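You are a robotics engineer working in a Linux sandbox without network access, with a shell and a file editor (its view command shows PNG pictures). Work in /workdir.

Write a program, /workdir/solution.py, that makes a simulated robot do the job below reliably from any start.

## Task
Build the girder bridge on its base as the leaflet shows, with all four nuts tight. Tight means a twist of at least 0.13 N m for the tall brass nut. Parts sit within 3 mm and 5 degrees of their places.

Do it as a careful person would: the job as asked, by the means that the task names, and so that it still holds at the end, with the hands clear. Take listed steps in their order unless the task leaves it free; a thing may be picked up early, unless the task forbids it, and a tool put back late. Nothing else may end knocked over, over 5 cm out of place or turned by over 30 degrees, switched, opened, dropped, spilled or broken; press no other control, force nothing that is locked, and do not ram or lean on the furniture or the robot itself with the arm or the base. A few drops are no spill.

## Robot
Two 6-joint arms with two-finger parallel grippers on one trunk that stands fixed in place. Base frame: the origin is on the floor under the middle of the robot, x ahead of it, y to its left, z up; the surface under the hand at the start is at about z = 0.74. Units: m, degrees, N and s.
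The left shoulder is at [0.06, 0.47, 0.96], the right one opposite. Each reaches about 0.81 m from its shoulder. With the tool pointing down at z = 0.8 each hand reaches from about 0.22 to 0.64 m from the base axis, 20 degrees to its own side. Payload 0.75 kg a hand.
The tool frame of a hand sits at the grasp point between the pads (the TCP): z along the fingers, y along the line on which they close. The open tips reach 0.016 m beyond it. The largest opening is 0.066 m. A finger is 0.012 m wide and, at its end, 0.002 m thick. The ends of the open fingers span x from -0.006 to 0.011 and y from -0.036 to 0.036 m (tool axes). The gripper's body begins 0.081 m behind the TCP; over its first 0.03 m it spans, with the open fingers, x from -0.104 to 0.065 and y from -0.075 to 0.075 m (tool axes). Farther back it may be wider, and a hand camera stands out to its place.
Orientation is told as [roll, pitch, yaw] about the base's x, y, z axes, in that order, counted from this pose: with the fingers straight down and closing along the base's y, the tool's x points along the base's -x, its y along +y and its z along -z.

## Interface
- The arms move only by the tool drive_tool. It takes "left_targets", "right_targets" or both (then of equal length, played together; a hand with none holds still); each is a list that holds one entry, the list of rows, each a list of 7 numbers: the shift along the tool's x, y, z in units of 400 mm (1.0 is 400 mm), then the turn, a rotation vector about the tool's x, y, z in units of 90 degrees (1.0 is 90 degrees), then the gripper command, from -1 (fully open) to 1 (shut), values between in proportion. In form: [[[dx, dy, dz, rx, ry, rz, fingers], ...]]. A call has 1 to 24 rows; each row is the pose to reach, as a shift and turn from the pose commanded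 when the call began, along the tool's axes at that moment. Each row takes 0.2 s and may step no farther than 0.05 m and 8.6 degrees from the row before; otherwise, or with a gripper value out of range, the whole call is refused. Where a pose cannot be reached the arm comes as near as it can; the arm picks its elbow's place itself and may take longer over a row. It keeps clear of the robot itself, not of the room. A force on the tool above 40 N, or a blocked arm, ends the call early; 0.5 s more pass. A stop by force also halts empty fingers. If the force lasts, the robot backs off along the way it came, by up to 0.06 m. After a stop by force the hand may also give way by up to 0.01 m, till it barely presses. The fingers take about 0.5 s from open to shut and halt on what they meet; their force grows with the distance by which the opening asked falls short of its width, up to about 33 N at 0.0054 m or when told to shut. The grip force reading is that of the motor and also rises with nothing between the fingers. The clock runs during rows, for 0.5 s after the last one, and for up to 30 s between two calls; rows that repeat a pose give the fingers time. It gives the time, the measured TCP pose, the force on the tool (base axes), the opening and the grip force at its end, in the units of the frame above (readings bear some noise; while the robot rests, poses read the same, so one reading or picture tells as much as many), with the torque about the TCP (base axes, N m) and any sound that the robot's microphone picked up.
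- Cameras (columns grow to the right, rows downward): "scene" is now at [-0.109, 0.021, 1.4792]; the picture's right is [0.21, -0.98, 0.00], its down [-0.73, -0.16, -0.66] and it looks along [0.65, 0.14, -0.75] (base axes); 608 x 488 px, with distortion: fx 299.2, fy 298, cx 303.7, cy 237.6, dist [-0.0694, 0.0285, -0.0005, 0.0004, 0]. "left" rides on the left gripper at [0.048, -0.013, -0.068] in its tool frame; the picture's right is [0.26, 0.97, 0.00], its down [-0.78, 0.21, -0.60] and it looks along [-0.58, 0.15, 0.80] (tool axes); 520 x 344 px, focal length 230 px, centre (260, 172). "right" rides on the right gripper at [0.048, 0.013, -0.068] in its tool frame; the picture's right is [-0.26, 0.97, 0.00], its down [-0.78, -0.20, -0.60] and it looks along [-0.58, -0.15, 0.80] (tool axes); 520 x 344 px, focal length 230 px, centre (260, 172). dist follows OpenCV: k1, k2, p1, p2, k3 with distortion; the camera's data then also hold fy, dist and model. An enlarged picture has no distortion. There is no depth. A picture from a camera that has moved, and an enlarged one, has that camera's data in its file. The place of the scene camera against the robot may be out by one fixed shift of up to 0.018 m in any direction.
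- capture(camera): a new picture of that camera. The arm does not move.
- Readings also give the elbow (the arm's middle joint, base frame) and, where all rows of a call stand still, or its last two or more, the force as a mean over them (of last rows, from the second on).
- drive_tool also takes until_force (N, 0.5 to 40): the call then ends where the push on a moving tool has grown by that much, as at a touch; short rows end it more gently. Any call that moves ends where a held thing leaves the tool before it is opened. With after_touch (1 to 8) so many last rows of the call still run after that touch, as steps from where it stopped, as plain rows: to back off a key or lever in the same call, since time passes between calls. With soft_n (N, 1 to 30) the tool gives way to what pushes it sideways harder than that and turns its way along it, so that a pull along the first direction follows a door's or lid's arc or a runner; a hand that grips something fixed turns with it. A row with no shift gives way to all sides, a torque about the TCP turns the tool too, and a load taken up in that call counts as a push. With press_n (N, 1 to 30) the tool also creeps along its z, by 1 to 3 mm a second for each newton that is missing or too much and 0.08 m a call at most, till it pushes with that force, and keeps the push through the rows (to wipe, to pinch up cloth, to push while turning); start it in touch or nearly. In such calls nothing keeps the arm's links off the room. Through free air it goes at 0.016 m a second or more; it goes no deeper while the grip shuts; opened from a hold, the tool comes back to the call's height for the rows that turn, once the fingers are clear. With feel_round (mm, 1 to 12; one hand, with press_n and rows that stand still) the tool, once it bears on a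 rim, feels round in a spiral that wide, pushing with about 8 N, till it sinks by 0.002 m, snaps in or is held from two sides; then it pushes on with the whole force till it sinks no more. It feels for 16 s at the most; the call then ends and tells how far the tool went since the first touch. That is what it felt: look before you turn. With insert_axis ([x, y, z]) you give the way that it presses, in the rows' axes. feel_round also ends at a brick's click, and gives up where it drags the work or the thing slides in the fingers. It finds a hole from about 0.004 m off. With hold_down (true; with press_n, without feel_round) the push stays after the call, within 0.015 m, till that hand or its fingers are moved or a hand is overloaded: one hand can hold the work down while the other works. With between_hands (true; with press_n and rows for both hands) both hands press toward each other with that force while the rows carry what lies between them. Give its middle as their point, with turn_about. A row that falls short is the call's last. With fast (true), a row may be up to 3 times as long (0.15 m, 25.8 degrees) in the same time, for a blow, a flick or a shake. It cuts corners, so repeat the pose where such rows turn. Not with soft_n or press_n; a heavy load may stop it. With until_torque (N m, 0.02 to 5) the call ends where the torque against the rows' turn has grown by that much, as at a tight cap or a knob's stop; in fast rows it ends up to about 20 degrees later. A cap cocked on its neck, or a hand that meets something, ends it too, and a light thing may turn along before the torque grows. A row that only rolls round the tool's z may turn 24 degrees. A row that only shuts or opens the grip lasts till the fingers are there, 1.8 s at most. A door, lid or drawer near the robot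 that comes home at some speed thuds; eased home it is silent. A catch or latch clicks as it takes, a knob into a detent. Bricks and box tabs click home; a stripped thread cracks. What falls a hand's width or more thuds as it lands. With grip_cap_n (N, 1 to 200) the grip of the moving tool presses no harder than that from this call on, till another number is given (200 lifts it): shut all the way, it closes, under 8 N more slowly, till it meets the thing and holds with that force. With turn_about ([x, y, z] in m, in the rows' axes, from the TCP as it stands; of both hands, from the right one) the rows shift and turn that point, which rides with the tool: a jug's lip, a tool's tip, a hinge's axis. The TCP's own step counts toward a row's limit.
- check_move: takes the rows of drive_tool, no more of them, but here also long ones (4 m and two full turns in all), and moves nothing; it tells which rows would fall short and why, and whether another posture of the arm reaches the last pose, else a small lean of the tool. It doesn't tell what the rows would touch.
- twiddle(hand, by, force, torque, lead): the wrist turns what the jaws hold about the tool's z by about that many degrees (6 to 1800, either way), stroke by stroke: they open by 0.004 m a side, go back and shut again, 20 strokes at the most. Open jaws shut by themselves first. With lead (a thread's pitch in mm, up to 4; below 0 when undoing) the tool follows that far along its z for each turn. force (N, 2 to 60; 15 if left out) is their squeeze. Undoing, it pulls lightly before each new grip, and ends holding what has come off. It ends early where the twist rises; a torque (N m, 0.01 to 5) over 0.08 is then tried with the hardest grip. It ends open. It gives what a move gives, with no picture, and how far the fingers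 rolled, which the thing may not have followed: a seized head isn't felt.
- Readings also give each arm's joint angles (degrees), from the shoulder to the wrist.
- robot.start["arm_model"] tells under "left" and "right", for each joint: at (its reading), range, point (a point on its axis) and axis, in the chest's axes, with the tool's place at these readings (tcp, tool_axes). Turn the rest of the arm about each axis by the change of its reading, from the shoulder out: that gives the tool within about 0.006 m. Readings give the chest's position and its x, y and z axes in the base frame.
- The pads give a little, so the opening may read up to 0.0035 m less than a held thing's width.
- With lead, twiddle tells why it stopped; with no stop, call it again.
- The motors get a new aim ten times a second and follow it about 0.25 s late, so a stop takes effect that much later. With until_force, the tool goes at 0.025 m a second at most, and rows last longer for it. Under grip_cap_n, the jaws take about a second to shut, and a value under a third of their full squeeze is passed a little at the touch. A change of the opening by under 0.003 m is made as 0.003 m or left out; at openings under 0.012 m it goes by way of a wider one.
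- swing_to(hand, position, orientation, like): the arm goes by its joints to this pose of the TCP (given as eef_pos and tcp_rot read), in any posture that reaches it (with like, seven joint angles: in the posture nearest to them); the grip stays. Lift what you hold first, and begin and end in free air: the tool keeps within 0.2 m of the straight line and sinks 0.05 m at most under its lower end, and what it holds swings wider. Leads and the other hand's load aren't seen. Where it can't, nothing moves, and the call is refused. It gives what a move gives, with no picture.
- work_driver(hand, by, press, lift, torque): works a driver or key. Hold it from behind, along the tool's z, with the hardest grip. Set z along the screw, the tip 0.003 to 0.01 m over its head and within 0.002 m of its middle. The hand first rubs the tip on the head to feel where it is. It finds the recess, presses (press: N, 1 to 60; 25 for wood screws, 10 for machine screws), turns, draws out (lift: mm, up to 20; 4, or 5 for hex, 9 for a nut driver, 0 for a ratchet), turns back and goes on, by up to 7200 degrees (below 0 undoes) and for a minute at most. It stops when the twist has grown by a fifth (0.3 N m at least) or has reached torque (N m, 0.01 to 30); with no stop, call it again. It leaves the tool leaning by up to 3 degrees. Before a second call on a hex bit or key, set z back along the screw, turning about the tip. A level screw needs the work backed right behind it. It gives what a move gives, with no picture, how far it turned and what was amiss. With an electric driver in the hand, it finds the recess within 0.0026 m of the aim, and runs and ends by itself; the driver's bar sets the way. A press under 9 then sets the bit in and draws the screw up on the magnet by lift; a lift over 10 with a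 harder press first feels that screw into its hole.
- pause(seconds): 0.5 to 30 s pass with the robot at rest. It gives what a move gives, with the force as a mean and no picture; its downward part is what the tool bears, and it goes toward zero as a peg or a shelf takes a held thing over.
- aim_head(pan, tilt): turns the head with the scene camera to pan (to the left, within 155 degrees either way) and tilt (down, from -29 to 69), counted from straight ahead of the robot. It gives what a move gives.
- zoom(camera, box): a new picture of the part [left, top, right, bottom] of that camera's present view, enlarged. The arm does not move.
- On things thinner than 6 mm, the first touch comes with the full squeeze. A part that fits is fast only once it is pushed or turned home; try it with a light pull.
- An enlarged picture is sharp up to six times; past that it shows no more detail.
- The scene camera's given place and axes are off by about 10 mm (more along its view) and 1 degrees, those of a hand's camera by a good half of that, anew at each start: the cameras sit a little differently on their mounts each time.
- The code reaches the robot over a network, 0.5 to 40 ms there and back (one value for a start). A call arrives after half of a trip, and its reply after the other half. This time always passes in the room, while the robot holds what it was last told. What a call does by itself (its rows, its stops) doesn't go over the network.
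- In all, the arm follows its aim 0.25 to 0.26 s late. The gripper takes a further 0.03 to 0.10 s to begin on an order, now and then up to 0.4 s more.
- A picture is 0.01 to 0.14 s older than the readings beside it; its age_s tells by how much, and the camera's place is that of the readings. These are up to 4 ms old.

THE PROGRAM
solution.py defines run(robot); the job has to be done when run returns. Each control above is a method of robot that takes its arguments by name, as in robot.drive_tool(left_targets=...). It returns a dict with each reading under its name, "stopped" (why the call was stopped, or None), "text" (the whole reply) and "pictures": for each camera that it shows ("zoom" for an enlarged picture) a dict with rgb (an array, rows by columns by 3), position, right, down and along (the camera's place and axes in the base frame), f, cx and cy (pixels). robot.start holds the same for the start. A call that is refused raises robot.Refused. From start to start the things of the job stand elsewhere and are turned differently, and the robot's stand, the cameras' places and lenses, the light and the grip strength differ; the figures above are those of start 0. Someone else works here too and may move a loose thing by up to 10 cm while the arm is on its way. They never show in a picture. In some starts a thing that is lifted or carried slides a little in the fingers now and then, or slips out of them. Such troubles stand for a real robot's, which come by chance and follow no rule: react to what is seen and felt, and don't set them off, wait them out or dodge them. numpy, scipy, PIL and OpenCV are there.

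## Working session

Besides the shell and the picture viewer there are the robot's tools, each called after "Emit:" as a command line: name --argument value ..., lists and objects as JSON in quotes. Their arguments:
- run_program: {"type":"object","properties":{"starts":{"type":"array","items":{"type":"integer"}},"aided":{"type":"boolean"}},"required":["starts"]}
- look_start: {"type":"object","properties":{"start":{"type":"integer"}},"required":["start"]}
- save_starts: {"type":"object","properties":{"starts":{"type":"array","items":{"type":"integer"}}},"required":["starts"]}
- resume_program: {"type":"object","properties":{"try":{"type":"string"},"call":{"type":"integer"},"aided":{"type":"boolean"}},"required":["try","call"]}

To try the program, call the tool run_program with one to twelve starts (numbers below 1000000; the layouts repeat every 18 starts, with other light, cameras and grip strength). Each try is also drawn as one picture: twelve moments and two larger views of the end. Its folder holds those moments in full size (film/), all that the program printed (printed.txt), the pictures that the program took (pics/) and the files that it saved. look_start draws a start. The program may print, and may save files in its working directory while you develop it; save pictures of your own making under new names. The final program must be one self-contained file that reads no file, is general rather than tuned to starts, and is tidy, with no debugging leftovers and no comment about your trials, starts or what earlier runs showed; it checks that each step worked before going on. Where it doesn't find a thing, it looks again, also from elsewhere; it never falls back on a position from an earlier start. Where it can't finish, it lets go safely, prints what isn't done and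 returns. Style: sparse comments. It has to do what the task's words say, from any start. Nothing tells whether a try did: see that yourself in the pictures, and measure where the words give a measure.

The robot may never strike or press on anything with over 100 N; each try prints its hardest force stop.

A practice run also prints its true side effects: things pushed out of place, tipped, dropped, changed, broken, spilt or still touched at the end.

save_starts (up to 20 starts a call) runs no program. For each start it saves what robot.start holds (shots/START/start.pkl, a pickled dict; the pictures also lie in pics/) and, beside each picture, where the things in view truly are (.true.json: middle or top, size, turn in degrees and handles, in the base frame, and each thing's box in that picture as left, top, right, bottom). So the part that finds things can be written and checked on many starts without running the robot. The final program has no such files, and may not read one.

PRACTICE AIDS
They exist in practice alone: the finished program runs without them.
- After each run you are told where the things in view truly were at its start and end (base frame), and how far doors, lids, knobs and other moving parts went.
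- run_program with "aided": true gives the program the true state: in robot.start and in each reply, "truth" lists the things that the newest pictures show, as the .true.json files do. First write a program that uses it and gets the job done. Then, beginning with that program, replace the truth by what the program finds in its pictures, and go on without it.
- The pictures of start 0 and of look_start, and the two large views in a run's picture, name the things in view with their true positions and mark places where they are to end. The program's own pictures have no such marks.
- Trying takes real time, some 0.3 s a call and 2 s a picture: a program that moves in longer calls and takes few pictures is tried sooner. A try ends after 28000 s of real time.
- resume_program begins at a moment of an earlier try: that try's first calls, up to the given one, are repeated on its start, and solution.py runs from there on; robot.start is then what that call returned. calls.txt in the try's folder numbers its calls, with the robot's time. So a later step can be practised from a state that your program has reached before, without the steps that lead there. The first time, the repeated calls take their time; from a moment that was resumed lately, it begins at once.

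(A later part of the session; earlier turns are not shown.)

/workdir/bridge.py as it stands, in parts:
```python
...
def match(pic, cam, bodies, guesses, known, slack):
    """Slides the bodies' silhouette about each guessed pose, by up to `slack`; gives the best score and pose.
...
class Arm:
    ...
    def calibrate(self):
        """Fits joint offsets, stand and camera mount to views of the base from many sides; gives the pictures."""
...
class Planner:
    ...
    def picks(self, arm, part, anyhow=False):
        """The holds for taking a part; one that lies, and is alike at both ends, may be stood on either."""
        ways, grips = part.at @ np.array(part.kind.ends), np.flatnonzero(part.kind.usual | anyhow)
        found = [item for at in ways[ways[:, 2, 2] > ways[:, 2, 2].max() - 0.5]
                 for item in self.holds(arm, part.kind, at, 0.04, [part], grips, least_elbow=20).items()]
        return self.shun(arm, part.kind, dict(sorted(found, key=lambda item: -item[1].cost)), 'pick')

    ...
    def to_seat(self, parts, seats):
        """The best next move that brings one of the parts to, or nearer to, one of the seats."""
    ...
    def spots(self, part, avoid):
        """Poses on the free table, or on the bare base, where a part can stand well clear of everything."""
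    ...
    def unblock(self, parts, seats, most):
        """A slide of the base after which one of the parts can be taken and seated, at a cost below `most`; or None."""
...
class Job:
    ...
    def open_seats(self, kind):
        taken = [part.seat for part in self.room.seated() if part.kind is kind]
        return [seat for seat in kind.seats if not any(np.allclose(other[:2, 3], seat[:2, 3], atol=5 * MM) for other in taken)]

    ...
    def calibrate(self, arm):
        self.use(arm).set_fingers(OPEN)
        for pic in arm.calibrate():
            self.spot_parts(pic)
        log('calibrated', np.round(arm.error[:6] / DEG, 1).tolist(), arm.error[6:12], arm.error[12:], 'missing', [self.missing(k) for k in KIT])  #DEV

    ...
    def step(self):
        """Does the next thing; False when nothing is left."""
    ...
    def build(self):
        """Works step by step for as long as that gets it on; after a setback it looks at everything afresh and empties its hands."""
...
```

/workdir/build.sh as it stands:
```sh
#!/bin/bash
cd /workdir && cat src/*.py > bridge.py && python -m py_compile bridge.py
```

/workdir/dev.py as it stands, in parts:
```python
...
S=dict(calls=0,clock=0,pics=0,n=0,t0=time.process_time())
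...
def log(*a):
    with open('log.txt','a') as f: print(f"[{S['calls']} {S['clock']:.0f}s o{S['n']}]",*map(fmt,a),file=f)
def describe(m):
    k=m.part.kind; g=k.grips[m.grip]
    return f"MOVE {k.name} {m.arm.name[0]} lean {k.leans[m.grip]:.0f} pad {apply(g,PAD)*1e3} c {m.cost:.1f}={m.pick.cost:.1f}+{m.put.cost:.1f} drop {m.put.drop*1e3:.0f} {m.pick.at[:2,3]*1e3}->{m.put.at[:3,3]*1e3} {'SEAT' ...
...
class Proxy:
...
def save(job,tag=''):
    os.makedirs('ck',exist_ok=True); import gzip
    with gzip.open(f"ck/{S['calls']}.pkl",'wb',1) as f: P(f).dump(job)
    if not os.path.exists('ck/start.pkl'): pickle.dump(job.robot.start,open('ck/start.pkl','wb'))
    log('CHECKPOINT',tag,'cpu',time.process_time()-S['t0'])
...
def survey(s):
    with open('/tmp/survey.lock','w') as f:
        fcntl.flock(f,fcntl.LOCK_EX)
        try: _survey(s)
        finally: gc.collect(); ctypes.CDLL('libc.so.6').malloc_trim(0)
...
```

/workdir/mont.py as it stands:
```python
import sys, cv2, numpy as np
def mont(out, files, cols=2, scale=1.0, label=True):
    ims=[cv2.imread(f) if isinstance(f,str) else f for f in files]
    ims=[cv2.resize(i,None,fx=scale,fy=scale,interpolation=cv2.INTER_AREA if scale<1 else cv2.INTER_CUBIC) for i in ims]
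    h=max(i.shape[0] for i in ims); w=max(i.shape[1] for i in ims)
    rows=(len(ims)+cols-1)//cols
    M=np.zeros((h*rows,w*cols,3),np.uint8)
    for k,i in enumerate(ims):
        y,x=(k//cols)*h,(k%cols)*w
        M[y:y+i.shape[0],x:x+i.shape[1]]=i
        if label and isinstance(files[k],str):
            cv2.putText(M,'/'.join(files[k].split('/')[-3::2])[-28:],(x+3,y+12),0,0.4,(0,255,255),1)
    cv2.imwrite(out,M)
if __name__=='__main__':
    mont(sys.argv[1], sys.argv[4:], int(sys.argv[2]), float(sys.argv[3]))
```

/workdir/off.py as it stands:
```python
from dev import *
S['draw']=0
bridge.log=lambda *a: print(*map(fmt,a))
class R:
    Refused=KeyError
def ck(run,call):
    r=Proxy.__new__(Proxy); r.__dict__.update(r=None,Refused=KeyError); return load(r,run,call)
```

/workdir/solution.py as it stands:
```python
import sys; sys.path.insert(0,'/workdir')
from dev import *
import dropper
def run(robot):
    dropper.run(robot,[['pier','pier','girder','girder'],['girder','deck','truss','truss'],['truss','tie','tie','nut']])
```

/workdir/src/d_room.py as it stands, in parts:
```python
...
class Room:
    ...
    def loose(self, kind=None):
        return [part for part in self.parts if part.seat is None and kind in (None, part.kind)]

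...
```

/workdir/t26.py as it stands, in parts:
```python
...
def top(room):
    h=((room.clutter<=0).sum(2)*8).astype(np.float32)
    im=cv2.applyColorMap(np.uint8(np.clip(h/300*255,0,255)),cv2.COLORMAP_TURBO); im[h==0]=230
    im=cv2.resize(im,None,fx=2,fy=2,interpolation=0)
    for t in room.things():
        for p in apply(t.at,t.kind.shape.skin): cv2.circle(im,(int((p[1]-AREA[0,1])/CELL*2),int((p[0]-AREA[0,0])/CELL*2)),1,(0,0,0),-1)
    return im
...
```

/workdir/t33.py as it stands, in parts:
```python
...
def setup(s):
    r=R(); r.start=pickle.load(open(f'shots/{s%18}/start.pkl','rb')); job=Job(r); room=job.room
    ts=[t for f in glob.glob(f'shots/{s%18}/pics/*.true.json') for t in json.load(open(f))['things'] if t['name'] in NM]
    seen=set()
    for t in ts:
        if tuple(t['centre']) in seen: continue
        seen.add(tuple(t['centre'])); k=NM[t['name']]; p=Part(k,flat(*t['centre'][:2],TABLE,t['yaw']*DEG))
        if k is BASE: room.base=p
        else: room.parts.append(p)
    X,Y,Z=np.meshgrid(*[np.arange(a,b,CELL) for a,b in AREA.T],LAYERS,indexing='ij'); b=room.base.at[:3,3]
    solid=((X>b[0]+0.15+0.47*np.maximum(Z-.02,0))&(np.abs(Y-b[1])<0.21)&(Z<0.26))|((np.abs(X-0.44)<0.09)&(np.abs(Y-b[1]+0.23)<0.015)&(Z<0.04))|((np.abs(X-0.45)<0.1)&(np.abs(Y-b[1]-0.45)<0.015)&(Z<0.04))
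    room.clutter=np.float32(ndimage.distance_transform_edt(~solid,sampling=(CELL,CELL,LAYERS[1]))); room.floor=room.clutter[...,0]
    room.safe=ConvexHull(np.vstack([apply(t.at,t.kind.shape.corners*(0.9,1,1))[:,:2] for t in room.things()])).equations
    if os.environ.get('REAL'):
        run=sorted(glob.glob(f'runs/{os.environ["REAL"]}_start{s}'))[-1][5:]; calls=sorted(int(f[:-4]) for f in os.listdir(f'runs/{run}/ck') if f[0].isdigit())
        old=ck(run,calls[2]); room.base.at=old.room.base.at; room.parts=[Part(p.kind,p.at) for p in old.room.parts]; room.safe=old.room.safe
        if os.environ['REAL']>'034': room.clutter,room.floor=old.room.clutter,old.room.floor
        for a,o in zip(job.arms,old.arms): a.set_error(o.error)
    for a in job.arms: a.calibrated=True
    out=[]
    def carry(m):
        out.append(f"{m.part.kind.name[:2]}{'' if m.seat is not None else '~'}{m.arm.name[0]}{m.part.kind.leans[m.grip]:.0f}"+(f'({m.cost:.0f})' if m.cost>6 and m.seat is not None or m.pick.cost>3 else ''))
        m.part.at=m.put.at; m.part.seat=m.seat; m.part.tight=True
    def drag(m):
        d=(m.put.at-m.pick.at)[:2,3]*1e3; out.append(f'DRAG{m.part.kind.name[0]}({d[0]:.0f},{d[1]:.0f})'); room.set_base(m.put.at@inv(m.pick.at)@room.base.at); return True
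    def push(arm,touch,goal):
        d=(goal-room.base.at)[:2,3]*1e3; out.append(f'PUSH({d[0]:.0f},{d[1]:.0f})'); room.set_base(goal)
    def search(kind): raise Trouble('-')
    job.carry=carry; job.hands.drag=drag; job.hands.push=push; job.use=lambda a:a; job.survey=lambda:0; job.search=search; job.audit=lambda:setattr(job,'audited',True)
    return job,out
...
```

```bash
cd /workdir && cat src/g_hands.py
```

```text
# ---------------------------------------------------------------- taking a part, and putting it where it goes

PADS = pose(p=PAD)
HAND_SIGMA = sigma(1.3, 0.25)
# where to look for a part in the fingers: its pivot (degrees) and its slide along the tool's x and z (mm)
SLIPS = [(0, 0, 0)] + [(pivot, x, z) for pivot in (0, -12, 12, -25, 25, -40, 40) for x, z in ((0, 0), (0, 5), (-4, 0), (4, 0)) if pivot == 0 or x == 0]


def holes_miss(kind, at, goal):
    """How far a part's holes are, sideways, from where the goal has them; how far above; and the part's tilt."""
    d = apply(inv(goal) @ at, kind.holes) - kind.holes
    return np.linalg.norm(d[:, :2], axis=1).max(), d[:, 2].max(), np.arccos(min(goal[:3, 2] @ at[:3, 2], 1))


def surroundings(kind, at, margin):
    return apply(at, box(*zip(kind.shape.low - margin, kind.shape.high + margin)))


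class Hands:
    def __init__(self, room, scene):
        self.room, self.scene = room, scene

    def built(self, but=None):
        """The base and its seated parts, as bodies to fit."""
        bodies = {part: (part.kind.shape, ['base', part.seat]) for part in self.room.seated() if part is not but}
        return {self.room.base: (BASE.shape, ['base']), **bodies}

    def locate(self, arm, part, search=(10, 7, 5, 3, 2, 1)):
        """Measures a loose part from the hand; if it is perched on something, from the head too."""
        kind, middle = part.kind, pose(p=part.middle())
        points, posture = surroundings(kind, part.at, (search[0] + 3) * MM), inv(middle) @ part.at
        pic = arm.look(points)
        views = [(pic, [pic.cam])] + ([(self.scene.look(points), [self.scene.cam])] if part.perched else [])
        twist = 0.01 if kind.round and part.at[2, 2] > 0.9 else 10
        spread = sigma(5, (6, 6, twist)) if part.perched else sigma((10, 10, 1.2), (0.2, 0.2, twist))
        fits = [fit(views, {part: (kind.shape, ['part', posture])}, arm.screens() + self.room.screens([part]),
                    {'part': middle @ flat(0, 0, 0, turn * DEG)}, {'part': spread}, search) for turn in ((0, -20, 20) if kind is NUT and search[0] > 5 else (0,))]
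        poses, _, seen, _ = max(fits, key=lambda f: f.merit)
        log('locate', kind.name, seen[part], offset(inv(middle) @ poses['part']))  #DEV
        if seen[part] < 0.6:
            self.room.forget(part)
            raise Trouble(f'the {kind.name} is not where it was')
        part.at = (poses['part'] if part.perched else flat(*poses['part'][:3, 3], heading(poses['part']))) @ posture

    def grasp(self, move):
        """Shuts the fingers on the part; False if it stands so differently that the grip has to be chosen anew."""
        arm, part, kind = move.arm, move.part, move.part.kind
        grip, width = kind.grips[move.grip], kind.widths[move.grip]
        part.at = planned = move.pick.at
        if part.seat is not None:
            part.seat = inv(self.room.base.at) @ planned
        rise = apply(planned, kind.shape.skin)[:, 2].max() + 8 * MM - place(gripper(move.pick.opening), planned @ grip)[:, 2].min()
        arm.travel(arm.joints(up(rise + 0.012) @ part.at @ grip), move.pick.opening)
        arm.bias = LAG
        for attempt in range(7):
            arm.stroke(up(rise) @ part.at @ grip)
            if part.seat is None:
                self.locate(arm, part, (10, 7, 5, 3, 2, 1) if attempt == 0 else (5, 3, 2, 1))
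            elif attempt % 3 == 0:
                self.sight(arm, kind, part.at)
            change = offset(inv(planned) @ part.at)
            if np.linalg.norm(change[:3]) > 0.012 or np.linalg.norm(change[3:]) > 8 * DEG:
                return False
            miss = offset(inv(up(rise) @ part.at @ grip @ PADS) @ arm.tool() @ PADS)
            aside = np.linalg.norm((apply(arm.tool(), PAD) - apply(part.at @ grip, PAD))[:2])
            log(' align', aside * 1e3, miss, arm.q[2] / DEG)  #DEV
            if aside < (1.2 + 0.25 * attempt) * MM and np.linalg.norm(miss[3:]) < 2 * DEG:
                break
            arm.learn(attempt)
        else:
            raise Trouble(f'the {arm.name} hand does not settle over the {kind.name}')
        arm.sink((part.at @ grip)[2, 3], 4 * MM, 3 * MM)
        miss = offset(inv(part.at @ grip @ PADS) @ arm.tool() @ PADS)
        log(' down', miss, (arm.tool() - part.at @ grip)[:3, 3] * 1e3)  #DEV
        if arm.tool()[2, 3] - (part.at @ grip)[2, 3] > 3.5 * MM:
            raise Trouble(f'the fingers do not get down round the {kind.name}')
        found = arm.set_fingers(0)
        log(' width', found * 1e3, width * 1e3, arm.reply[arm.name + '_grasp_force'])  #DEV
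        if not -4.5 * MM < found - width < 3 * MM:
            arm.set_fingers(move.pick.opening)
            raise Trouble(f'the fingers shut on {found * 1000:.0f} mm, which is no {kind.name}')
        slide = inv(grip @ PADS) @ inv(part.at) @ arm.tool() @ PADS
        arm.grip = inv(grip @ PADS @ pose(spin(1, offset(slide)[4]), slide[:3, 3] * (1, 0, 1)) @ inv(PADS))
        return True

    def lift(self, arm, part):
        arm.held, arm.span = part, arm.width()
        part.seat = part.near = None
        part.hidden = part.perched = part.snug = False
        arm.shift(0.025, 4 * MM)
        self.inspect(arm)

    def views(self, arm, kind, at, more=None):
        """A part from the head and from the hand, whose pose may be off by a little ('hand')."""
        arm.trim()
        points = surroundings(kind, at, 10 * MM)
        pictures = [self.scene.look(points if more is None else np.vstack([points, more])), arm.look(points)] + ([] if more is None else [arm.look()])
        return [(pic, [arm.tool(), 'hand', arm.mount] if n else [self.scene.cam]) for n, pic in enumerate(pictures)]

    def sight(self, arm, kind, at):
        """Measures where the base stands, and the hand against it; gives the views and the doubt about the hand."""
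        room, bodies = self.room, self.built()
        views = self.views(arm, kind, at, surroundings(BASE, room.base.at, 5 * MM))
        best = (-1, None, None)
        for search in ((4, 3, 2, 1, 0.6), (10, 7, 5, 3, 2, 1, 0.6), (25, 18, 12, 8, 6, 4, 3, 2, 1, 0.6)):
            poses, spread, seen, _ = fit(views, bodies, arm.screens() + room.screens(bodies), {'base': room.base.at, 'hand': np.eye(4)},
                                      {'base': sigma((search[0], search[0], 0.01), (0.01, 0.01, search[0] / 3)), 'hand': HAND_SIGMA}, search)
            if seen[None] > best[0] + 0.05:
                best = seen[None], poses, spread['hand']
            if best[0] > 0.65:
                break
        share, poses, doubt = best
        log(' base', search[0], share, offset(inv(room.base.at) @ poses['base']), 'hand', offset(poses['hand']))  #DEV
        if share < 0.45:
            raise Trouble('the base is not where it was')
        room.set_base(poses['base'])
        arm.trim(poses['hand'])
        return [views[0], (views[1][0], [arm.tool(), 'hand', arm.mount])], doubt + np.diag(sigma(0.2, 0.05) ** 2)

    def inspect(self, arm, with_base=False):
        """Measures how the part sits in the fingers."""
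        part, kind = arm.held, arm.held.kind
        views, doubt = self.sight(arm, kind, part.at) if with_base else (self.views(arm, kind, part.at), HAND_SIGMA)
        bodies = {part: (kind.shape, [arm.tool(), 'hand', PADS, 'slip', inv(PADS) @ arm.grip])}
        screens = arm.screens() + self.room.screens([part])
        fits = []
        for pivot, x, z in SLIPS:
            fits.append(fit(views, bodies, screens, {'slip': pose(spin(1, pivot * DEG), (x * MM, 0, z * MM)), 'hand': np.eye(4)},
                            {'slip': sigma((3, 0.6, 3), (1.5, 8, 2)), 'hand': doubt}, (5, 3, 2, 1, 0.6) if fits else (3, 2, 1.5, 1, 0.6)))
            if fits[0].share[part] > 0.8 and np.linalg.norm(offset(fits[0].poses['slip']) / sigma(3, 5)) < 1:
                break
        best = max(fits, key=lambda f: f.merit + (f is fits[0]) * (6 + 0.08 * abs(f.merit)))
        poses, share = best.poses, best.share[part]
        log(' inspect', len(fits) - 1, share, best.merit, offset(poses['slip']), 'hand', offset(poses['hand']), arm.width() * 1e3)  #DEV
        if share < 0.5 and best.merit < 0:
            raise Trouble(f'the {kind.name} is not to be seen in the fingers')
        arm.move_stand(poses['hand'])
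        arm.grip = PADS @ poses['slip'] @ inv(PADS) @ arm.grip
        if kind.round:  # a turn about its own axis cannot be seen
            arm.grip = arm.grip @ flat(0, 0, 0, np.arctan2(-arm.grip[1, 0], arm.grip[1, 1]))
        part.at = arm.tool() @ arm.grip

    def release(self, arm, opening, rise):
        arm.held = None
        arm.set_fingers(opening)
        arm.shift(rise, 6 * MM)

    def set_down(self, move, blindly=False):
        arm, part, goal = move.arm, move.part, move.put.at
        skin = part.kind.shape.skin
        arm.travel(arm.joints(up(0.022) @ goal @ inv(arm.grip)))
        arm.bias = LAG
        for attempt in range(4):
            arm.stroke(up(0.01) @ goal @ inv(arm.grip))
            if not blindly:
                self.inspect(arm)
            if np.abs(apply(part.at - goal, skin)[:, :2]).max() < 4 * MM and (part.at @ inv(goal))[2, 2] > np.cos(1.5 * DEG):
                break
            arm.learn(attempt)
        height = apply(part.at, skin)[:, 2].min() - apply(goal, skin)[:, 2].min()
        left = arm.sink(arm.tool()[2, 3] - height - 0.5 * MM, 3 * MM)
        log(' set down', left * 1e3, offset(inv(goal) @ part.at))  #DEV
        if left > 5 * MM and not blindly:
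            raise Trouble(f'the {part.kind.name} does not get down to the table')
        rests = flat(*(part.at - goal)[:2, 3], 0) @ goal
        self.release(arm, move.put.opening, 0.03)
        part.at = rests
        self.locate(arm, part)

    def line_up(self, arm, seat, height):
        """Hovers with the held part's holes exactly over their pins; gives the holes' height."""
        kind, base = arm.held.kind, self.room.base
        for attempt in range(12):
            arm.stroke(up(height) @ base.at @ seat @ inv(arm.grip))
            for looked in (False, True):
                if looked:
                    self.inspect(arm, True)
                aside, above, tilt = holes_miss(kind, arm.tool() @ arm.grip, base.at @ seat)
                good = aside < (0.9 + 0.1 * attempt) * MM and tilt < (0.9 + 0.1 * attempt) * DEG and abs(above - height) < 4 * MM
                log(' over', looked, aside * 1e3, (above - height) * 1e3, tilt / DEG, (apply(inv(base.at @ seat) @ arm.tool() @ arm.grip, kind.holes) - kind.holes)[:, :2].ravel() * 1e3, np.round(arm.bias / DEG, 1).tolist(), arm.q[2] / DEG)  #DEV
                if not good and attempt % 4 < 3:
                    break
            if good:
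                return above
            arm.learn(attempt)
        raise Trouble(f'the {arm.name} hand does not settle over the pins')

    def approach(self, move):
        """Brings the held part over its seat; gives the seat, turned as the part is, and how far above it the pins' tips are."""
        arm, base = move.arm, self.room.base
        seat, depth = inv(move.base) @ move.put.at, entry(move.part.kind, move.seat)
        arm.travel(arm.joints(up(depth + HOVER + 0.012) @ base.at @ seat @ inv(arm.grip)))
        arm.drive([arm.aim])
        self.inspect(arm, True)
        arm.bias = LAG
        return seat, depth

    def seat(self, move):
        """Threads the held part on its pins, lowers it and lets go."""
        arm, part, kind = move.arm, move.part, move.part.kind
        seat, depth = self.approach(move)
        for _ in range(5):
            above = self.line_up(arm, seat, depth + HOVER)
            goals = sorted({max(depth - 0.011, move.put.drop), move.put.drop}, reverse=True)
            for goal in goals:
                height = arm.tool()[2, 3] - above + goal
                for radius in (3.5 * MM, 2.5 * MM):
                    left = arm.sink(height, 7 * MM, 2 * MM if above > depth else 4 * MM)
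                    log(' sink', left * 1e3, (arm.tool()[2, 3] - arm.target[2, 3]) * 1e3, arm.reply[arm.name + '_ft_force'])  #DEV
                    if left < 3 * MM:
                        break
                    arm.stir(radius, (len(kind.holes) - 1) * DEG)
                self.inspect(arm, True)
                aside, above, tilt = holes_miss(kind, part.at, self.room.base.at @ seat)
                log(' in', aside * 1e3, (above - depth) * 1e3, above * 1e3, tilt / DEG)  #DEV
                if aside > 5.5 * MM or above > depth - 5 * MM or tilt > 5 * DEG:
                    break
            else:
                self.release(arm, move.put.opening, 0.03)
                part.at = self.room.base.at @ move.seat
                return self.check(arm, part, move.seat)
            arm.shift(arm.tool()[2, 3] - arm.target[2, 3] + depth + HOVER + 0.005 - above, 4 * MM)
        raise Trouble(f'the {kind.name} does not go over its pins')

    def check(self, arm, part, seat):
        """Measures a part that should be in a seat, or a nut on its rod; if it is not, it counts as loose."""
        room, kind = self.room, part.kind
        second_look, expected = part.near is not None, inv(room.base.at) @ part.at
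        part.seat = part.near = None
        views, doubt = self.sight(arm, kind, part.at)
        spread = sigma((1, 1, 1.5), (2, 2, 15)) if kind is NUT else sigma((1.5, 1.5, 5), (3, 3, 0.01 if kind.round else 2))
        fits = [fit(views, {part: (kind.shape, [room.base.at, 'part'])}, arm.screens() + room.screens([part]),
                    {'part': expected @ flat(0, 0, 0, turn * DEG), 'hand': np.eye(4)}, {'part': spread, 'hand': doubt}, (6, 4, 3, 2, 1, 0.6))
                for turn in ((0, -20, 20) if kind is NUT else (0,))]
        poses, _, seen, _ = max(fits, key=lambda f: f.merit)
        log(' check', seen[part], offset(inv(seat) @ poses['part']))  #DEV
        if seen[part] < 0.55:
            room.forget(part)
            raise Trouble(f'the {kind.name} is not to be seen in its place')
        aside, above, tilt = holes_miss(kind, poses['part'], seat)
        part.at = room.base.at @ poses['part']
        limits = (2.5 * MM, 11 * MM, 6 * DEG) if kind is NUT else (4 * MM, 3.2 * MM, 3.5 * DEG)
        part.hidden = part.perched = np.any(np.greater((aside, above, tilt), limits)) or above < -5 * MM
        if part.perched:
            part.near = None if second_look else seat
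            raise Trouble(f'the {kind.name} does not sit right')
        part.seat = flat(*seat[:2, 3], poses['part'][2, 3], heading(poses['part'])) if kind is NUT else seat
        part.at = room.base.at @ part.seat

    def drag(self, move):
        """Slides the base to a new place by a seated part."""
        arm, part = move.arm, move.part
        if self.grasp(move):
            origin = arm.tool()
            self.slide(arm, origin, move.put.at @ inv(move.pick.at) @ origin)
            self.release(arm, move.pick.opening, 0.03)
            self.check(arm, part, part.seat)

    def slide(self, arm, origin, goal):
        """Takes the base along with the tool, which has hold of it at `origin`."""
        arm.haul(goal)
        at = arm.tool() @ inv(origin) @ self.room.base.at
        self.room.set_base(flat(*at[:2, 3], TABLE, heading(at)))

    def push(self, arm, touch, goal):
        """Pushes the base to a new place with the open fingertips; `touch` is the tool's pose on the base."""
        base = self.room.base
        back = flat(*-0.012 * touch[:2, 2] / np.linalg.norm(touch[:2, 2]), 0) @ touch
        arm.travel(arm.joints(up(0.025) @ base.at @ back), OPEN)
        arm.drive([arm.aim])
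        self.sight(arm, BASE, base.at)
        arm.bias = LAG
        for attempt in range(5):
            arm.stroke(up(0.006) @ base.at @ back)
            if np.linalg.norm((arm.tool() - arm.target)[:3, 3]) < 2.5 * MM:
                break
            arm.learn(attempt)
        arm.sink((base.at @ back)[2, 3], 3 * MM)
        self.slide(arm, base.at @ touch, goal @ touch)
        arm.glide(up(0.01) @ base.at @ back)
        arm.shift(0.02, 5 * MM)
        self.sight(arm, BASE, base.at)

    def wound_back(self, arm, at, grip):
        """The one of a nut's six like poses from which the wrist has the longest stroke."""
        q = arm.joints(at @ NUT.turns @ grip)
        return at @ NUT.turns[np.where(np.abs(q[:, 5]) < 154 * DEG, arm.room_to_roll(q), 0).argmax()]

    def start_nut(self, move):
        """Sets the held nut on its rod and gives it its first turn."""
        arm, nut = move.arm, move.part
        move.put.at = self.wound_back(arm, move.put.at, inv(arm.grip))
        seat, depth = self.approach(move)
        for _ in range(5):
            above = self.line_up(arm, seat, depth + HOVER)
            arm.sink(arm.tool()[2, 3] - above + depth - 6 * MM, 3 * MM)
            self.inspect(arm, True)
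            aside, above, tilt = holes_miss(NUT, nut.at, self.room.base.at @ seat)
            log(' in', aside * 1e3, (above - depth) * 1e3, above * 1e3, tilt / DEG)  #DEV
            if aside < 2.2 * MM and above < depth - 1.2 * MM and tilt < 4 * DEG:
                nut.seat, arm.held = seat @ up(above), None
                return self.twist(arm, nut)
            arm.shift(arm.tool()[2, 3] - arm.target[2, 3] + depth + HOVER + 0.005 - above, 4 * MM)
        raise Trouble('the nut does not sit on its rod')

    def turn_nut(self, arm, nut):
        grip = TIGHTENING if nut.snug else TURNING
        hold = Hold(0, self.wound_back(arm, nut.at, NUT.grips[grip]), 0.021, 0)
        if self.grasp(Move(arm, nut, grip, hold, hold)):
            self.twist(arm, nut)

    def twist(self, arm, nut):
        """One stroke of the wrist, till the torque rises over its friction: by a little or, on a snug nut, till it prises the fingers apart."""
        before, width, rises, height, snug = arm.q[5], arm.width(), [0.0], nut.seat[2, 3] - NUT.seats[0][2, 3], nut.snug
        enough, stroke = (0.24, 70 * DEG) if snug else (0.1, np.inf)
        while arm.room_to_roll(arm.aim) > 2 * DEG and abs(arm.q[5] - before) < stroke:
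            torque = arm.roll(min((5 if snug or max(rises[-2:]) > 0.065 else 18) * DEG, arm.room_to_roll(arm.aim)))
            if height > 3 * MM or not arm.idle_torques:
                arm.idle_torques.append(torque)
            rises.append(torque - np.median(arm.idle_torques))
            nut.snug = np.mean(rises[-2:]) > enough or abs(arm.width() - width) > 0.65 * MM
            if nut.snug:
                break
        turned = abs(arm.q[5] - before)
        log(' twist', height * 1e3, turned / DEG, snug, np.median(arm.idle_torques), (arm.width() - width) * 1e3, np.round(np.array(rises[-9:]) * 100).astype(int))  #DEV
        seat = nut.seat @ flat(0, 0, -min(turned / (2 * np.pi) * THREAD, max(height, 0)), -turned)
        arm.relax()
        self.release(arm, 0.019, 0.02)
        nut.at = self.room.base.at @ seat
        self.check(arm, nut, flat(*seat[:2, 3], NUT.seats[0][2, 3]))
        nut.tight = snug and nut.snug and max(rises) > 0.18 and nut.seat[2, 3] < NUT.seats[0][2, 3] + 2.5 * MM

    def let_go(self, arm):
        """Frees fingers that are shut on nothing, or on something that stays where it is."""
        if arm.opening == 0 and not arm.held:
            arm.relax()
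            self.release(arm, arm.width() + 8 * MM, 0.02)
```

```bash
cd /workdir && cat > final.sh <<'E'
#!/bin/bash
cd /workdir && ./build.sh && grep -v '#DEV' bridge.py > solution.py && python -m py_compile solution.py && wc solution.py
E
cat > seg.sh <<'E'
#!/bin/bash
# seg.sh RUN FROM TO [regex]
awk -v a=$2 -v b=$3 '{ if (match($0,/^\[[0-9]+ /)) n=substr($0,2,RLENGTH-2)+0; if (n>=a && n<=b) print }' /workdir/runs/$1/log.txt | grep -E "${4:-.}" | sed -E 's/ +/ /g' | cut -c1-${W:-170}
E
cat > quick.py <<'E'
import sys; sys.path.insert(0,'/workdir')
from dev import *
Job.run_down=lambda s,nut: setattr(nut,'tight',True)
def run(robot):
    try: bridge.run(Proxy(robot))
    except Exception:
        log(traceback.format_exc()); print(traceback.format_exc()[-200:])
    import resource; log('END cpu',time.process_time()-S['t0'],'MB',resource.getrusage(0).ru_maxrss/1e3)
E
chmod +x final.sh seg.sh; ./final.sh; (timeout 500 python t33.py 11 9 2>&1 | tail -5)
```

```text
  2202  15758 122325 solution.py
11 [528  25] pil0 pil-15 pir-30 de~l0 DRAGp(-50,0) pir-38 gil-8 gi~l8 gir-15 del-15 DRAGd(-40,-20) trl-8 trl-22 til0 til-8 til22 ti~l0 tir0 nu~r-15 nur0 nu~r-15 nur0 - 14s
9 [522 -67] pil-15 pil-30 pi~l0 pir0 pi~l-22 pir-8 gil22 gi~l15 gir-30 der-15 tr~l-30 DRAGd(-160,-60) trr0 trl38 til-8 til38 ti~l0 tir0 ti~l0 tir0 nur0 nu~r-45 nur0 - 13s
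```

```bash
cd /workdir && cat > first.py <<'E'
import sys; sys.path.insert(0,'/workdir')
from dev import *
S['draw']=0
def run(robot):
    job=Job(Proxy(robot))
    try:
        job.survey(); save(job)
        for arm in job.arms: job.calibrate(arm); save(job)
    except Exception:
        log(traceback.format_exc()); print(traceback.format_exc()[-200:])
E
cp first.py solution.py
```

```text
(no output)
```

Emit:
run_program --starts '[47,45,38,44,40]'

```text
start 47: the program ran to its end; ended at 104 s after 79 calls; force stops 0; side effects: none; picture: runs/042_start47/film.png
truly, at the start (base frame, m): bridge base middle [0.528, 0.025, 0.798], turned -90.0 degrees; cream pier middle [0.547, 0.415, 0.758], turned -63.0 degrees; cream pier middle [0.619, -0.022, 0.758], turned -162.0 degrees; cream pier middle [0.356, 0.149, 0.758], turned -158.0 degrees; cream pier middle [0.575, 0.291, 0.758], turned 51.0 degrees; green cross girder middle [0.541, 0.213, 0.75], turned 6.0 degrees; green cross girder middle [0.407, 0.251, 0.75], turned 174.0 degrees; blue bridge deck middle [0.425, 0.014, 0.746], turned -90.0 degrees; red side truss middle [0.353, -0.029, 0.77], turned -89.0 degrees; red side truss middle [0.277, -0.054, 0.77], turned -88.0 degrees; yellow top tie middle [0.314, 0.347, 0.746], turned 2.0 degrees; yellow top tie middle [0.453, 0.402, 0.746], turned 166.0 degrees; yellow top tie middle [0.329, 0.301, 0.746], turned -178.0 degrees; yellow top tie middle [0.583, 0.355, 0.746], turned -25.0 degrees; tall brass nut middle [0.592, -0.162, 0.745], turned 64.0 degrees; tall brass nut middle [0.641, -0.212, 0.745], turned 133.0 degrees
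truly, at the end (base frame, m): bridge base middle [0.528, 0.025, 0.798], turned -90.0 degrees; cream pier middle [0.547, 0.415, 0.758], turned -63.0 degrees; cream pier middle [0.619, -0.022, 0.758], turned -162.0 degrees; cream pier middle [0.356, 0.149, 0.758], turned -158.0 degrees; cream pier middle [0.575, 0.291, 0.758], turned 51.0 degrees; green cross girder middle [0.541, 0.213, 0.75], turned 6.0 degrees; green cross girder middle [0.407, 0.251, 0.75], turned 174.0 degrees; blue bridge deck middle [0.425, 0.014, 0.746], turned -90.0 degrees; red side truss middle [0.353, -0.029, 0.77], turned -89.0 degrees; red side truss middle [0.277, -0.054, 0.77], turned -88.0 degrees; yellow top tie middle [0.314, 0.347, 0.746], turned 2.0 degrees; yellow top tie middle [0.453, 0.402, 0.746], turned 166.0 degrees; yellow top tie middle [0.329, 0.301, 0.746], turned -178.0 degrees; yellow top tie middle [0.583, 0.355, 0.746], turned -25.0 degrees; tall brass nut middle [0.592, -0.162, 0.745], turned 64.0 degrees; tall brass nut middle [0.619, 0.123, 0.745], turned 27.0 degrees

start 45: the program ran to its end; ended at 110 s after 75 calls; force stops 0; side effects: none; picture: runs/042_start45/film.png
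truly, at the start (base frame, m): bridge base middle [0.522, -0.067, 0.798], turned -89.0 degrees; cream pier middle [0.393, 0.206, 0.758], turned -170.0 degrees; cream pier middle [0.626, 0.155, 0.758], turned 146.0 degrees; cream pier middle [0.589, 0.1, 0.758], turned -72.0 degrees; cream pier middle [0.684, 0.343, 0.758], turned 100.0 degrees; green cross girder middle [0.473, 0.283, 0.75], turned -93.0 degrees; green cross girder middle [0.457, 0.109, 0.75], turned 9.0 degrees; blue bridge deck middle [0.413, -0.075, 0.746], turned -90.0 degrees; red side truss middle [0.345, -0.137, 0.77], turned -95.0 degrees; red side truss middle [0.277, -0.078, 0.77], turned -90.0 degrees; yellow top tie middle [0.297, 0.198, 0.746], turned -74.0 degrees; yellow top tie middle [0.479, 0.182, 0.746], turned 173.0 degrees; yellow top tie middle [0.336, 0.298, 0.746], turned 161.0 degrees; yellow top tie middle [0.329, 0.088, 0.746], turned -15.0 degrees; tall brass nut middle [0.575, -0.258, 0.745], turned 62.0 degrees; tall brass nut middle [0.634, -0.075, 0.745], turned -35.0 degrees
truly, at the end (base frame, m): bridge base middle [0.522, -0.067, 0.798], turned -89.0 degrees; cream pier middle [0.393, 0.206, 0.758], turned -170.0 degrees; cream pier middle [0.626, 0.155, 0.758], turned 146.0 degrees; cream pier middle [0.589, 0.1, 0.758], turned -72.0 degrees; cream pier middle [0.684, 0.343, 0.758], turned 100.0 degrees; green cross girder middle [0.473, 0.283, 0.75], turned -93.0 degrees; green cross girder middle [0.457, 0.109, 0.75], turned 9.0 degrees; blue bridge deck middle [0.413, -0.075, 0.746], turned -90.0 degrees; red side truss middle [0.345, -0.137, 0.77], turned -95.0 degrees; red side truss middle [0.277, -0.078, 0.77], turned -90.0 degrees; yellow top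 tie middle [0.297, 0.198, 0.746], turned -74.0 degrees; yellow top tie middle [0.479, 0.182, 0.746], turned 173.0 degrees; yellow top tie middle [0.336, 0.298, 0.746], turned 161.0 degrees; yellow top tie middle [0.329, 0.088, 0.746], turned -15.0 degrees; tall brass nut middle [0.575, -0.258, 0.745], turned 62.0 degrees; tall brass nut middle [0.634, -0.075, 0.745], turned -35.0 degrees

start 38: the program ran to its end; ended at 109 s after 76 calls; force stops 0; side effects: none; picture: runs/042_start38/film.png
truly, at the start (base frame, m): bridge base middle [0.53, 0.003, 0.798], turned -86.0 degrees; cream pier middle [0.507, 0.34, 0.758], turned 27.0 degrees; cream pier middle [0.712, 0.279, 0.758], turned -150.0 degrees; cream pier middle [0.555, 0.358, 0.758], turned 76.0 degrees; cream pier middle [0.616, 0.174, 0.758], turned -89.0 degrees; green cross girder middle [0.543, 0.25, 0.75], turned 169.0 degrees; green cross girder middle [0.314, 0.324, 0.75], turned 79.0 degrees; blue bridge deck middle [0.413, 0.025, 0.746], turned -90.0 degrees; red side truss middle [0.35, -0.029, 0.77], turned -91.0 degrees; red side truss middle [0.294, -0.033, 0.77], turned 77.0 degrees; yellow top tie middle [0.722, 0.353, 0.746], turned -152.0 degrees; yellow top tie middle [0.392, 0.217, 0.746], turned -120.0 degrees; yellow top tie middle [0.374, 0.376, 0.746], turned 82.0 degrees; yellow top tie middle [0.439, 0.338, 0.746], turned -82.0 degrees; tall brass nut middle [0.613, -0.219, 0.745], turned 134.0 degrees; tall brass nut middle [0.589, -0.176, 0.745], turned -55.0 degrees
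truly, at the end (base frame, m): bridge base middle [0.53, 0.003, 0.798], turned -86.0 degrees; cream pier middle [0.507, 0.34, 0.758], turned 27.0 degrees; cream pier middle [0.712, 0.279, 0.758], turned -150.0 degrees; cream pier middle [0.555, 0.358, 0.758], turned 76.0 degrees; cream pier middle [0.616, 0.174, 0.758], turned -89.0 degrees; green cross girder middle [0.543, 0.25, 0.75], turned 169.0 degrees; green cross girder middle [0.314, 0.324, 0.75], turned 79.0 degrees; blue bridge deck middle [0.413, 0.025, 0.746], turned -90.0 degrees; red side truss middle [0.35, -0.029, 0.77], turned -91.0 degrees; red side truss middle [0.294, -0.033, 0.77], turned 77.0 degrees; yellow top tie middle [0.722, 0.353, 0.746], turned -152.0 degrees; yellow top tie middle [0.392, 0.217, 0.746], turned -120.0 degrees; yellow top tie middle [0.374, 0.376, 0.746], turned 82.0 degrees; yellow top tie middle [0.439, 0.338, 0.746], turned -82.0 degrees; tall brass nut middle [0.613, -0.219, 0.745], turned 134.0 degrees; tall brass nut middle [0.589, -0.176, 0.745], turned -55.0 degrees

start 44: the program ran to its end; ended at 107 s after 79 calls; force stops 0; side effects: none; picture: runs/042_start44/film.png
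truly, at the start (base frame, m): bridge base middle [0.528, -0.025, 0.798], turned -90.0 degrees; cream pier middle [0.656, 0.227, 0.758], turned 11.0 degrees; cream pier middle [0.686, 0.291, 0.758], turned 19.0 degrees; cream pier middle [0.371, 0.26, 0.758], turned 129.0 degrees; cream pier middle [0.615, 0.053, 0.758], turned 88.0 degrees; green cross girder middle [0.568, 0.17, 0.75], turned 142.0 degrees; green cross girder middle [0.391, 0.189, 0.75], turned 8.0 degrees; blue bridge deck middle [0.426, -0.024, 0.746], turned -90.0 degrees; red side truss middle [0.346, 0.009, 0.77], turned -86.0 degrees; red side truss middle [0.282, 0.006, 0.77], turned -92.0 degrees; yellow top tie middle [0.296, 0.258, 0.746], turned -102.0 degrees; yellow top tie middle [0.391, 0.328, 0.746], turned 147.0 degrees; yellow top tie middle [0.617, 0.316, 0.746], turned -134.0 degrees; yellow top tie middle [0.502, 0.28, 0.746], turned 158.0 degrees; tall brass nut middle [0.516, -0.268, 0.745], turned 167.0 degrees; tall brass nut middle [0.578, -0.254, 0.745], turned -109.0 degrees
truly, at the end (base frame, m): bridge base middle [0.528, -0.025, 0.798], turned -90.0 degrees; cream pier middle [0.656, 0.227, 0.758], turned 11.0 degrees; cream pier middle [0.686, 0.291, 0.758], turned 19.0 degrees; cream pier middle [0.371, 0.26, 0.758], turned 129.0 degrees; cream pier middle [0.615, 0.053, 0.758], turned 88.0 degrees; green cross girder middle [0.568, 0.17, 0.75], turned 142.0 degrees; green cross girder middle [0.391, 0.189, 0.75], turned 8.0 degrees; blue bridge deck middle [0.426, -0.024, 0.746], turned -90.0 degrees; red side truss middle [0.346, 0.009, 0.77], turned -86.0 degrees; red side truss middle [0.282, 0.006, 0.77], turned -92.0 degrees; yellow top tie middle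 [0.296, 0.258, 0.746], turned -102.0 degrees; yellow top tie middle [0.391, 0.328, 0.746], turned 147.0 degrees; yellow top tie middle [0.617, 0.316, 0.746], turned -134.0 degrees; yellow top tie middle [0.502, 0.28, 0.746], turned 158.0 degrees; tall brass nut middle [0.516, -0.268, 0.745], turned 167.0 degrees; tall brass nut middle [0.578, -0.254, 0.745], turned -109.0 degrees

start 40: the program ran to its end; ended at 108 s after 76 calls; force stops 0; side effects: none; picture: runs/042_start40/film.png
truly, at the start (base frame, m): bridge base middle [0.526, -0.084, 0.798], turned -88.0 degrees; cream pier middle [0.442, 0.324, 0.758], turned 146.0 degrees; cream pier middle [0.635, 0.165, 0.758], turned 15.0 degrees; cream pier middle [0.596, 0.115, 0.758], turned -149.0 degrees; cream pier middle [0.595, 0.232, 0.758], turned 56.0 degrees; green cross girder middle [0.314, 0.052, 0.75], turned 165.0 degrees; green cross girder middle [0.356, 0.123, 0.75], turned 10.0 degrees; blue bridge deck middle [0.413, -0.047, 0.746], turned -90.0 degrees; red side truss middle [0.342, -0.122, 0.77], turned -85.0 degrees; red side truss middle [0.281, -0.199, 0.77], turned -92.0 degrees; yellow top tie middle [0.31, 0.28, 0.746], turned 25.0 degrees; yellow top tie middle [0.52, 0.164, 0.746], turned 71.0 degrees; yellow top tie middle [0.406, 0.212, 0.746], turned -84.0 degrees; yellow top tie middle [0.457, 0.214, 0.746], turned -104.0 degrees; tall brass nut middle [0.63, -0.168, 0.745], turned -59.0 degrees; tall brass nut middle [0.632, -0.114, 0.745], turned -174.0 degrees
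truly, at the end (base frame, m): bridge base middle [0.526, -0.084, 0.798], turned -88.0 degrees; cream pier middle [0.442, 0.324, 0.758], turned 146.0 degrees; cream pier middle [0.635, 0.165, 0.758], turned 15.0 degrees; cream pier middle [0.596, 0.115, 0.758], turned -149.0 degrees; cream pier middle [0.595, 0.232, 0.758], turned 56.0 degrees; green cross girder middle [0.314, 0.052, 0.75], turned 165.0 degrees; green cross girder middle [0.356, 0.123, 0.75], turned 10.0 degrees; blue bridge deck middle [0.413, -0.047, 0.746], turned -90.0 degrees; red side truss middle [0.342, -0.122, 0.77], turned -85.0 degrees; red side truss middle [0.281, -0.199, 0.77], turned -92.0 degrees; yellow top tie middle [0.31, 0.28, 0.746], turned 25.0 degrees; yellow top tie middle [0.52, 0.164, 0.746], turned 71.0 degrees; yellow top tie middle [0.406, 0.212, 0.746], turned -84.0 degrees; yellow top tie middle [0.457, 0.214, 0.746], turned -104.0 degrees; tall brass nut middle [0.63, -0.168, 0.745], turned -59.0 degrees; tall brass nut middle [0.632, -0.114, 0.745], turned -174.0 degrees
```

```bash
cd /workdir; ./final.sh; cat runs/042_start47/log.txt | cut -c1-200; sed -i "s/calls\[2\]/calls[min(2,len(calls)-1)]/" t33.py; REAL=042 timeout 550 python t33.py 47 45 38 44 40
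```

```text
  2202  15758 122325 solution.py
[14 3s o0] survey [529.1  19.3] -90.11 missing [0, 0, 0, 0, 0, 0]
[14 3s o0] CHECKPOINT  cpu 6.53
[46 54s o0] calibrated [-0.1, -0.3, 0.0, 2.7, 0.9, 4.8] [ 5.  -2.8  1.1 -0.1  0.4  0.6] [ 0.6 -1.5 -5.9  0.   0.4 -0.3] missing [0, 0, 0, 0, 0, 0]
[46 54s o0] CHECKPOINT  cpu 8.39
[79 104s o0] calibrated [-0.0, -1.1, 0.1, 0.1, 3.1, -3.7] [10.7 -5.1  2.7 -0.3  1.1 -0.1] [-0.6 -2.4 -7.1  0.5  0.4 -0.2] missing [0, 0, 0, 0, 0, 0]
[79 104s o0] CHECKPOINT  cpu 10.29
47 [529  19] pil0 pil-15 pir-30 A DECK IS IN THE WAY OF THE BASE 6s
45 [519 -69] pil-15 pil-30 pi~l0 pir0 pi~l-22 pir-8 gil22 gi~l-15 gir8 der-15 tr~l-30 DRAGd(-160,-60) trr0 trl38 til-8 til38 ti~l0 tir-30 ti~l0 tir-8 nur0 nur0 nu~r-45 nur0 nu~r-45 nur0 15s
38 [542  10] pil0 pil-15 pil-45 pi~l0 pir-30 gil-15 gi~l8 gir-22 de~l0 del30 ti~l0 tr~l0 nu~r0 DRAGd(-130,60) trl0 trl0 til0 til0 til-30 til-15 nur0 nur0 nu~r-15 nul0 nu~r-15 nul0 PUSH(69,-10) PUSH(70,-2) PUSH(4,-50) 61s
44 [533 -41] pil-8 pil-30 pil-45 DRAGp(0,-30) pi~l-45 pir-15 gil-22 gi~l30 gir-15 der-22 DRAGd(-90,50) trr-8 trl-22 til0 til-8 til30 ti~l0 tir-8 nur0 nur0 nu~r-30 nul0 nu~r-30 nul0 PUSH(70,-1) PUSH(20,-0) 11s
40 [544 -71] pil-15 pil-38 pi~l0 pir0 pi~l-22 pir-8 gir-15 gil30 der-15 DRAGd(-100,40) trr0 trr15 til0 til22 ti~l0 tir0 ti~l0 tir-15 nur0 nu~r-30 nur0 nu~r-30 nul0 nu~r-15 nul0 PUSH(68,18) PUSH(10,-69) 11s
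```

```bash
cd /workdir && cat t26.py | head -30; cat > t41.py <<'E'
import os; os.environ['REAL']='042'
from t33 import *
job,out=setup(47)
try:
    for n in range(60):
        if not job.step(): break
except Trouble as e: print(e)
pl,room=job.planner,job.room
deck=room.loose(DECK)[0]
for a in job.arms: 
    p=pl.picks(a,deck); print(a.name,len(p),min([h.cost for h in p.values()],default=None))
print('spots',len(pl.spots(deck,None)))
parts=room.loose(PIER); seats=job.open_seats(PIER)
m=pl.to_seat(parts,seats); print(m and describe(m))
sl=pl.unblock(parts,seats,99); print((sl.goal-room.base.at)[:2,3]*1e3,[p.kind.name for p in sl.blockers])
print('spots avoid',len(pl.spots(deck,sl.zone)))
import t26
cv2.imwrite('v/top47.png',t26.top(room))
E
python t41.py
```

```text
from off import *
from mont import mont
def top(room):
    h=((room.clutter<=0).sum(2)*8).astype(np.float32)
    im=cv2.applyColorMap(np.uint8(np.clip(h/300*255,0,255)),cv2.COLORMAP_TURBO); im[h==0]=230
    im=cv2.resize(im,None,fx=2,fy=2,interpolation=0)
    for t in room.things():
        for p in apply(t.at,t.kind.shape.skin): cv2.circle(im,(int((p[1]-AREA[0,1])/CELL*2),int((p[0]-AREA[0,0])/CELL*2)),1,(0,0,0),-1)
    return im
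if __name__=='__main__':
  job=ck('034_start6',380); room=job.room; pl=job.planner
  m=pl.to_seat(room.loose(GIRDER),job.open_seats(GIRDER)); print(describe(m)); arm=m.arm
  arm.held=m.part; arm.grip=inv(GIRDER.grips[m.grip]); arm.reply=dict(arm.reply,left_grip_width=0.031)
  q0=arm.joints(up(0.025)@m.pick.at@GIRDER.grips[m.grip]); q1=arm.joints(up(0.084)@m.put.at@GIRDER.grips[m.grip])
  print(q0/DEG,q1/DEG)
  e=arm.climb(q0,16),arm.climb(q1,16); im=top(room)
  for i,j in ((3,0),(5,2),(8,5),(12,9),(15,12)):
    T=arm.tool(np.linspace(e[0][i],e[1][j],21)); b=arm.balls(T)
    print(i,T[0,:3,3]*1e3,'things',room.gap(b,[m.part],clutter=False).min()*1e3,'clutter',room.clutter_gap(b).min(1)[::4]*1e3)
    if i==5:
        for p in b[::4,2*len(SKIN):2*len(SKIN)+len(BODY)].reshape(-1,4): cv2.circle(im,(int((p[1]-AREA[0,1])/CELL*2),int((p[0]-AREA[0,0])/CELL*2)),int(p[3]/CELL*2),(255,0,255),1)
  mont('v/a.png',[im[::-1,::-1].copy(),top(ck('034_start2',217).room)[::-1,::-1].copy()],2,1.2)
a deck is in the way of the base
left 56 0.07613626285766714
right 40 0.06046220350520013
spots 7
None
[-50.   0.] ['deck']
spots avoid 0
```

```bash
cd /workdir && cat > t42.py <<'E'
import os; os.environ['REAL']='042'
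from t33 import *
import t26
from mont import mont
ims=[]
for s in (47,45,38,44,40):
    job,out=setup(s); room=job.room; im=t26.top(room)
    fl=cv2.resize(np.uint8(room.floor>0),None,fx=2,fy=2,interpolation=0); im[(fl==0)&(im==230).all(2)]=150
    X,Y=np.meshgrid(*[np.arange(a,b,CELL/2) for a,b in AREA.T],indexing='ij')
    ins=(np.dstack([X,Y])@room.safe[:,:2].T+room.safe[:,2]<0).all(-1)[:im.shape[0],:im.shape[1]]
    c,_=cv2.findContours(np.uint8(ins),0,1); cv2.drawContours(im,c,-1,(0,0,255),1)
    ims.append(im[::-1,::-1].copy())
mont('v/a.png',ims[:4],2,1.0)
E
python t42.py
```

```text
(no output)
```

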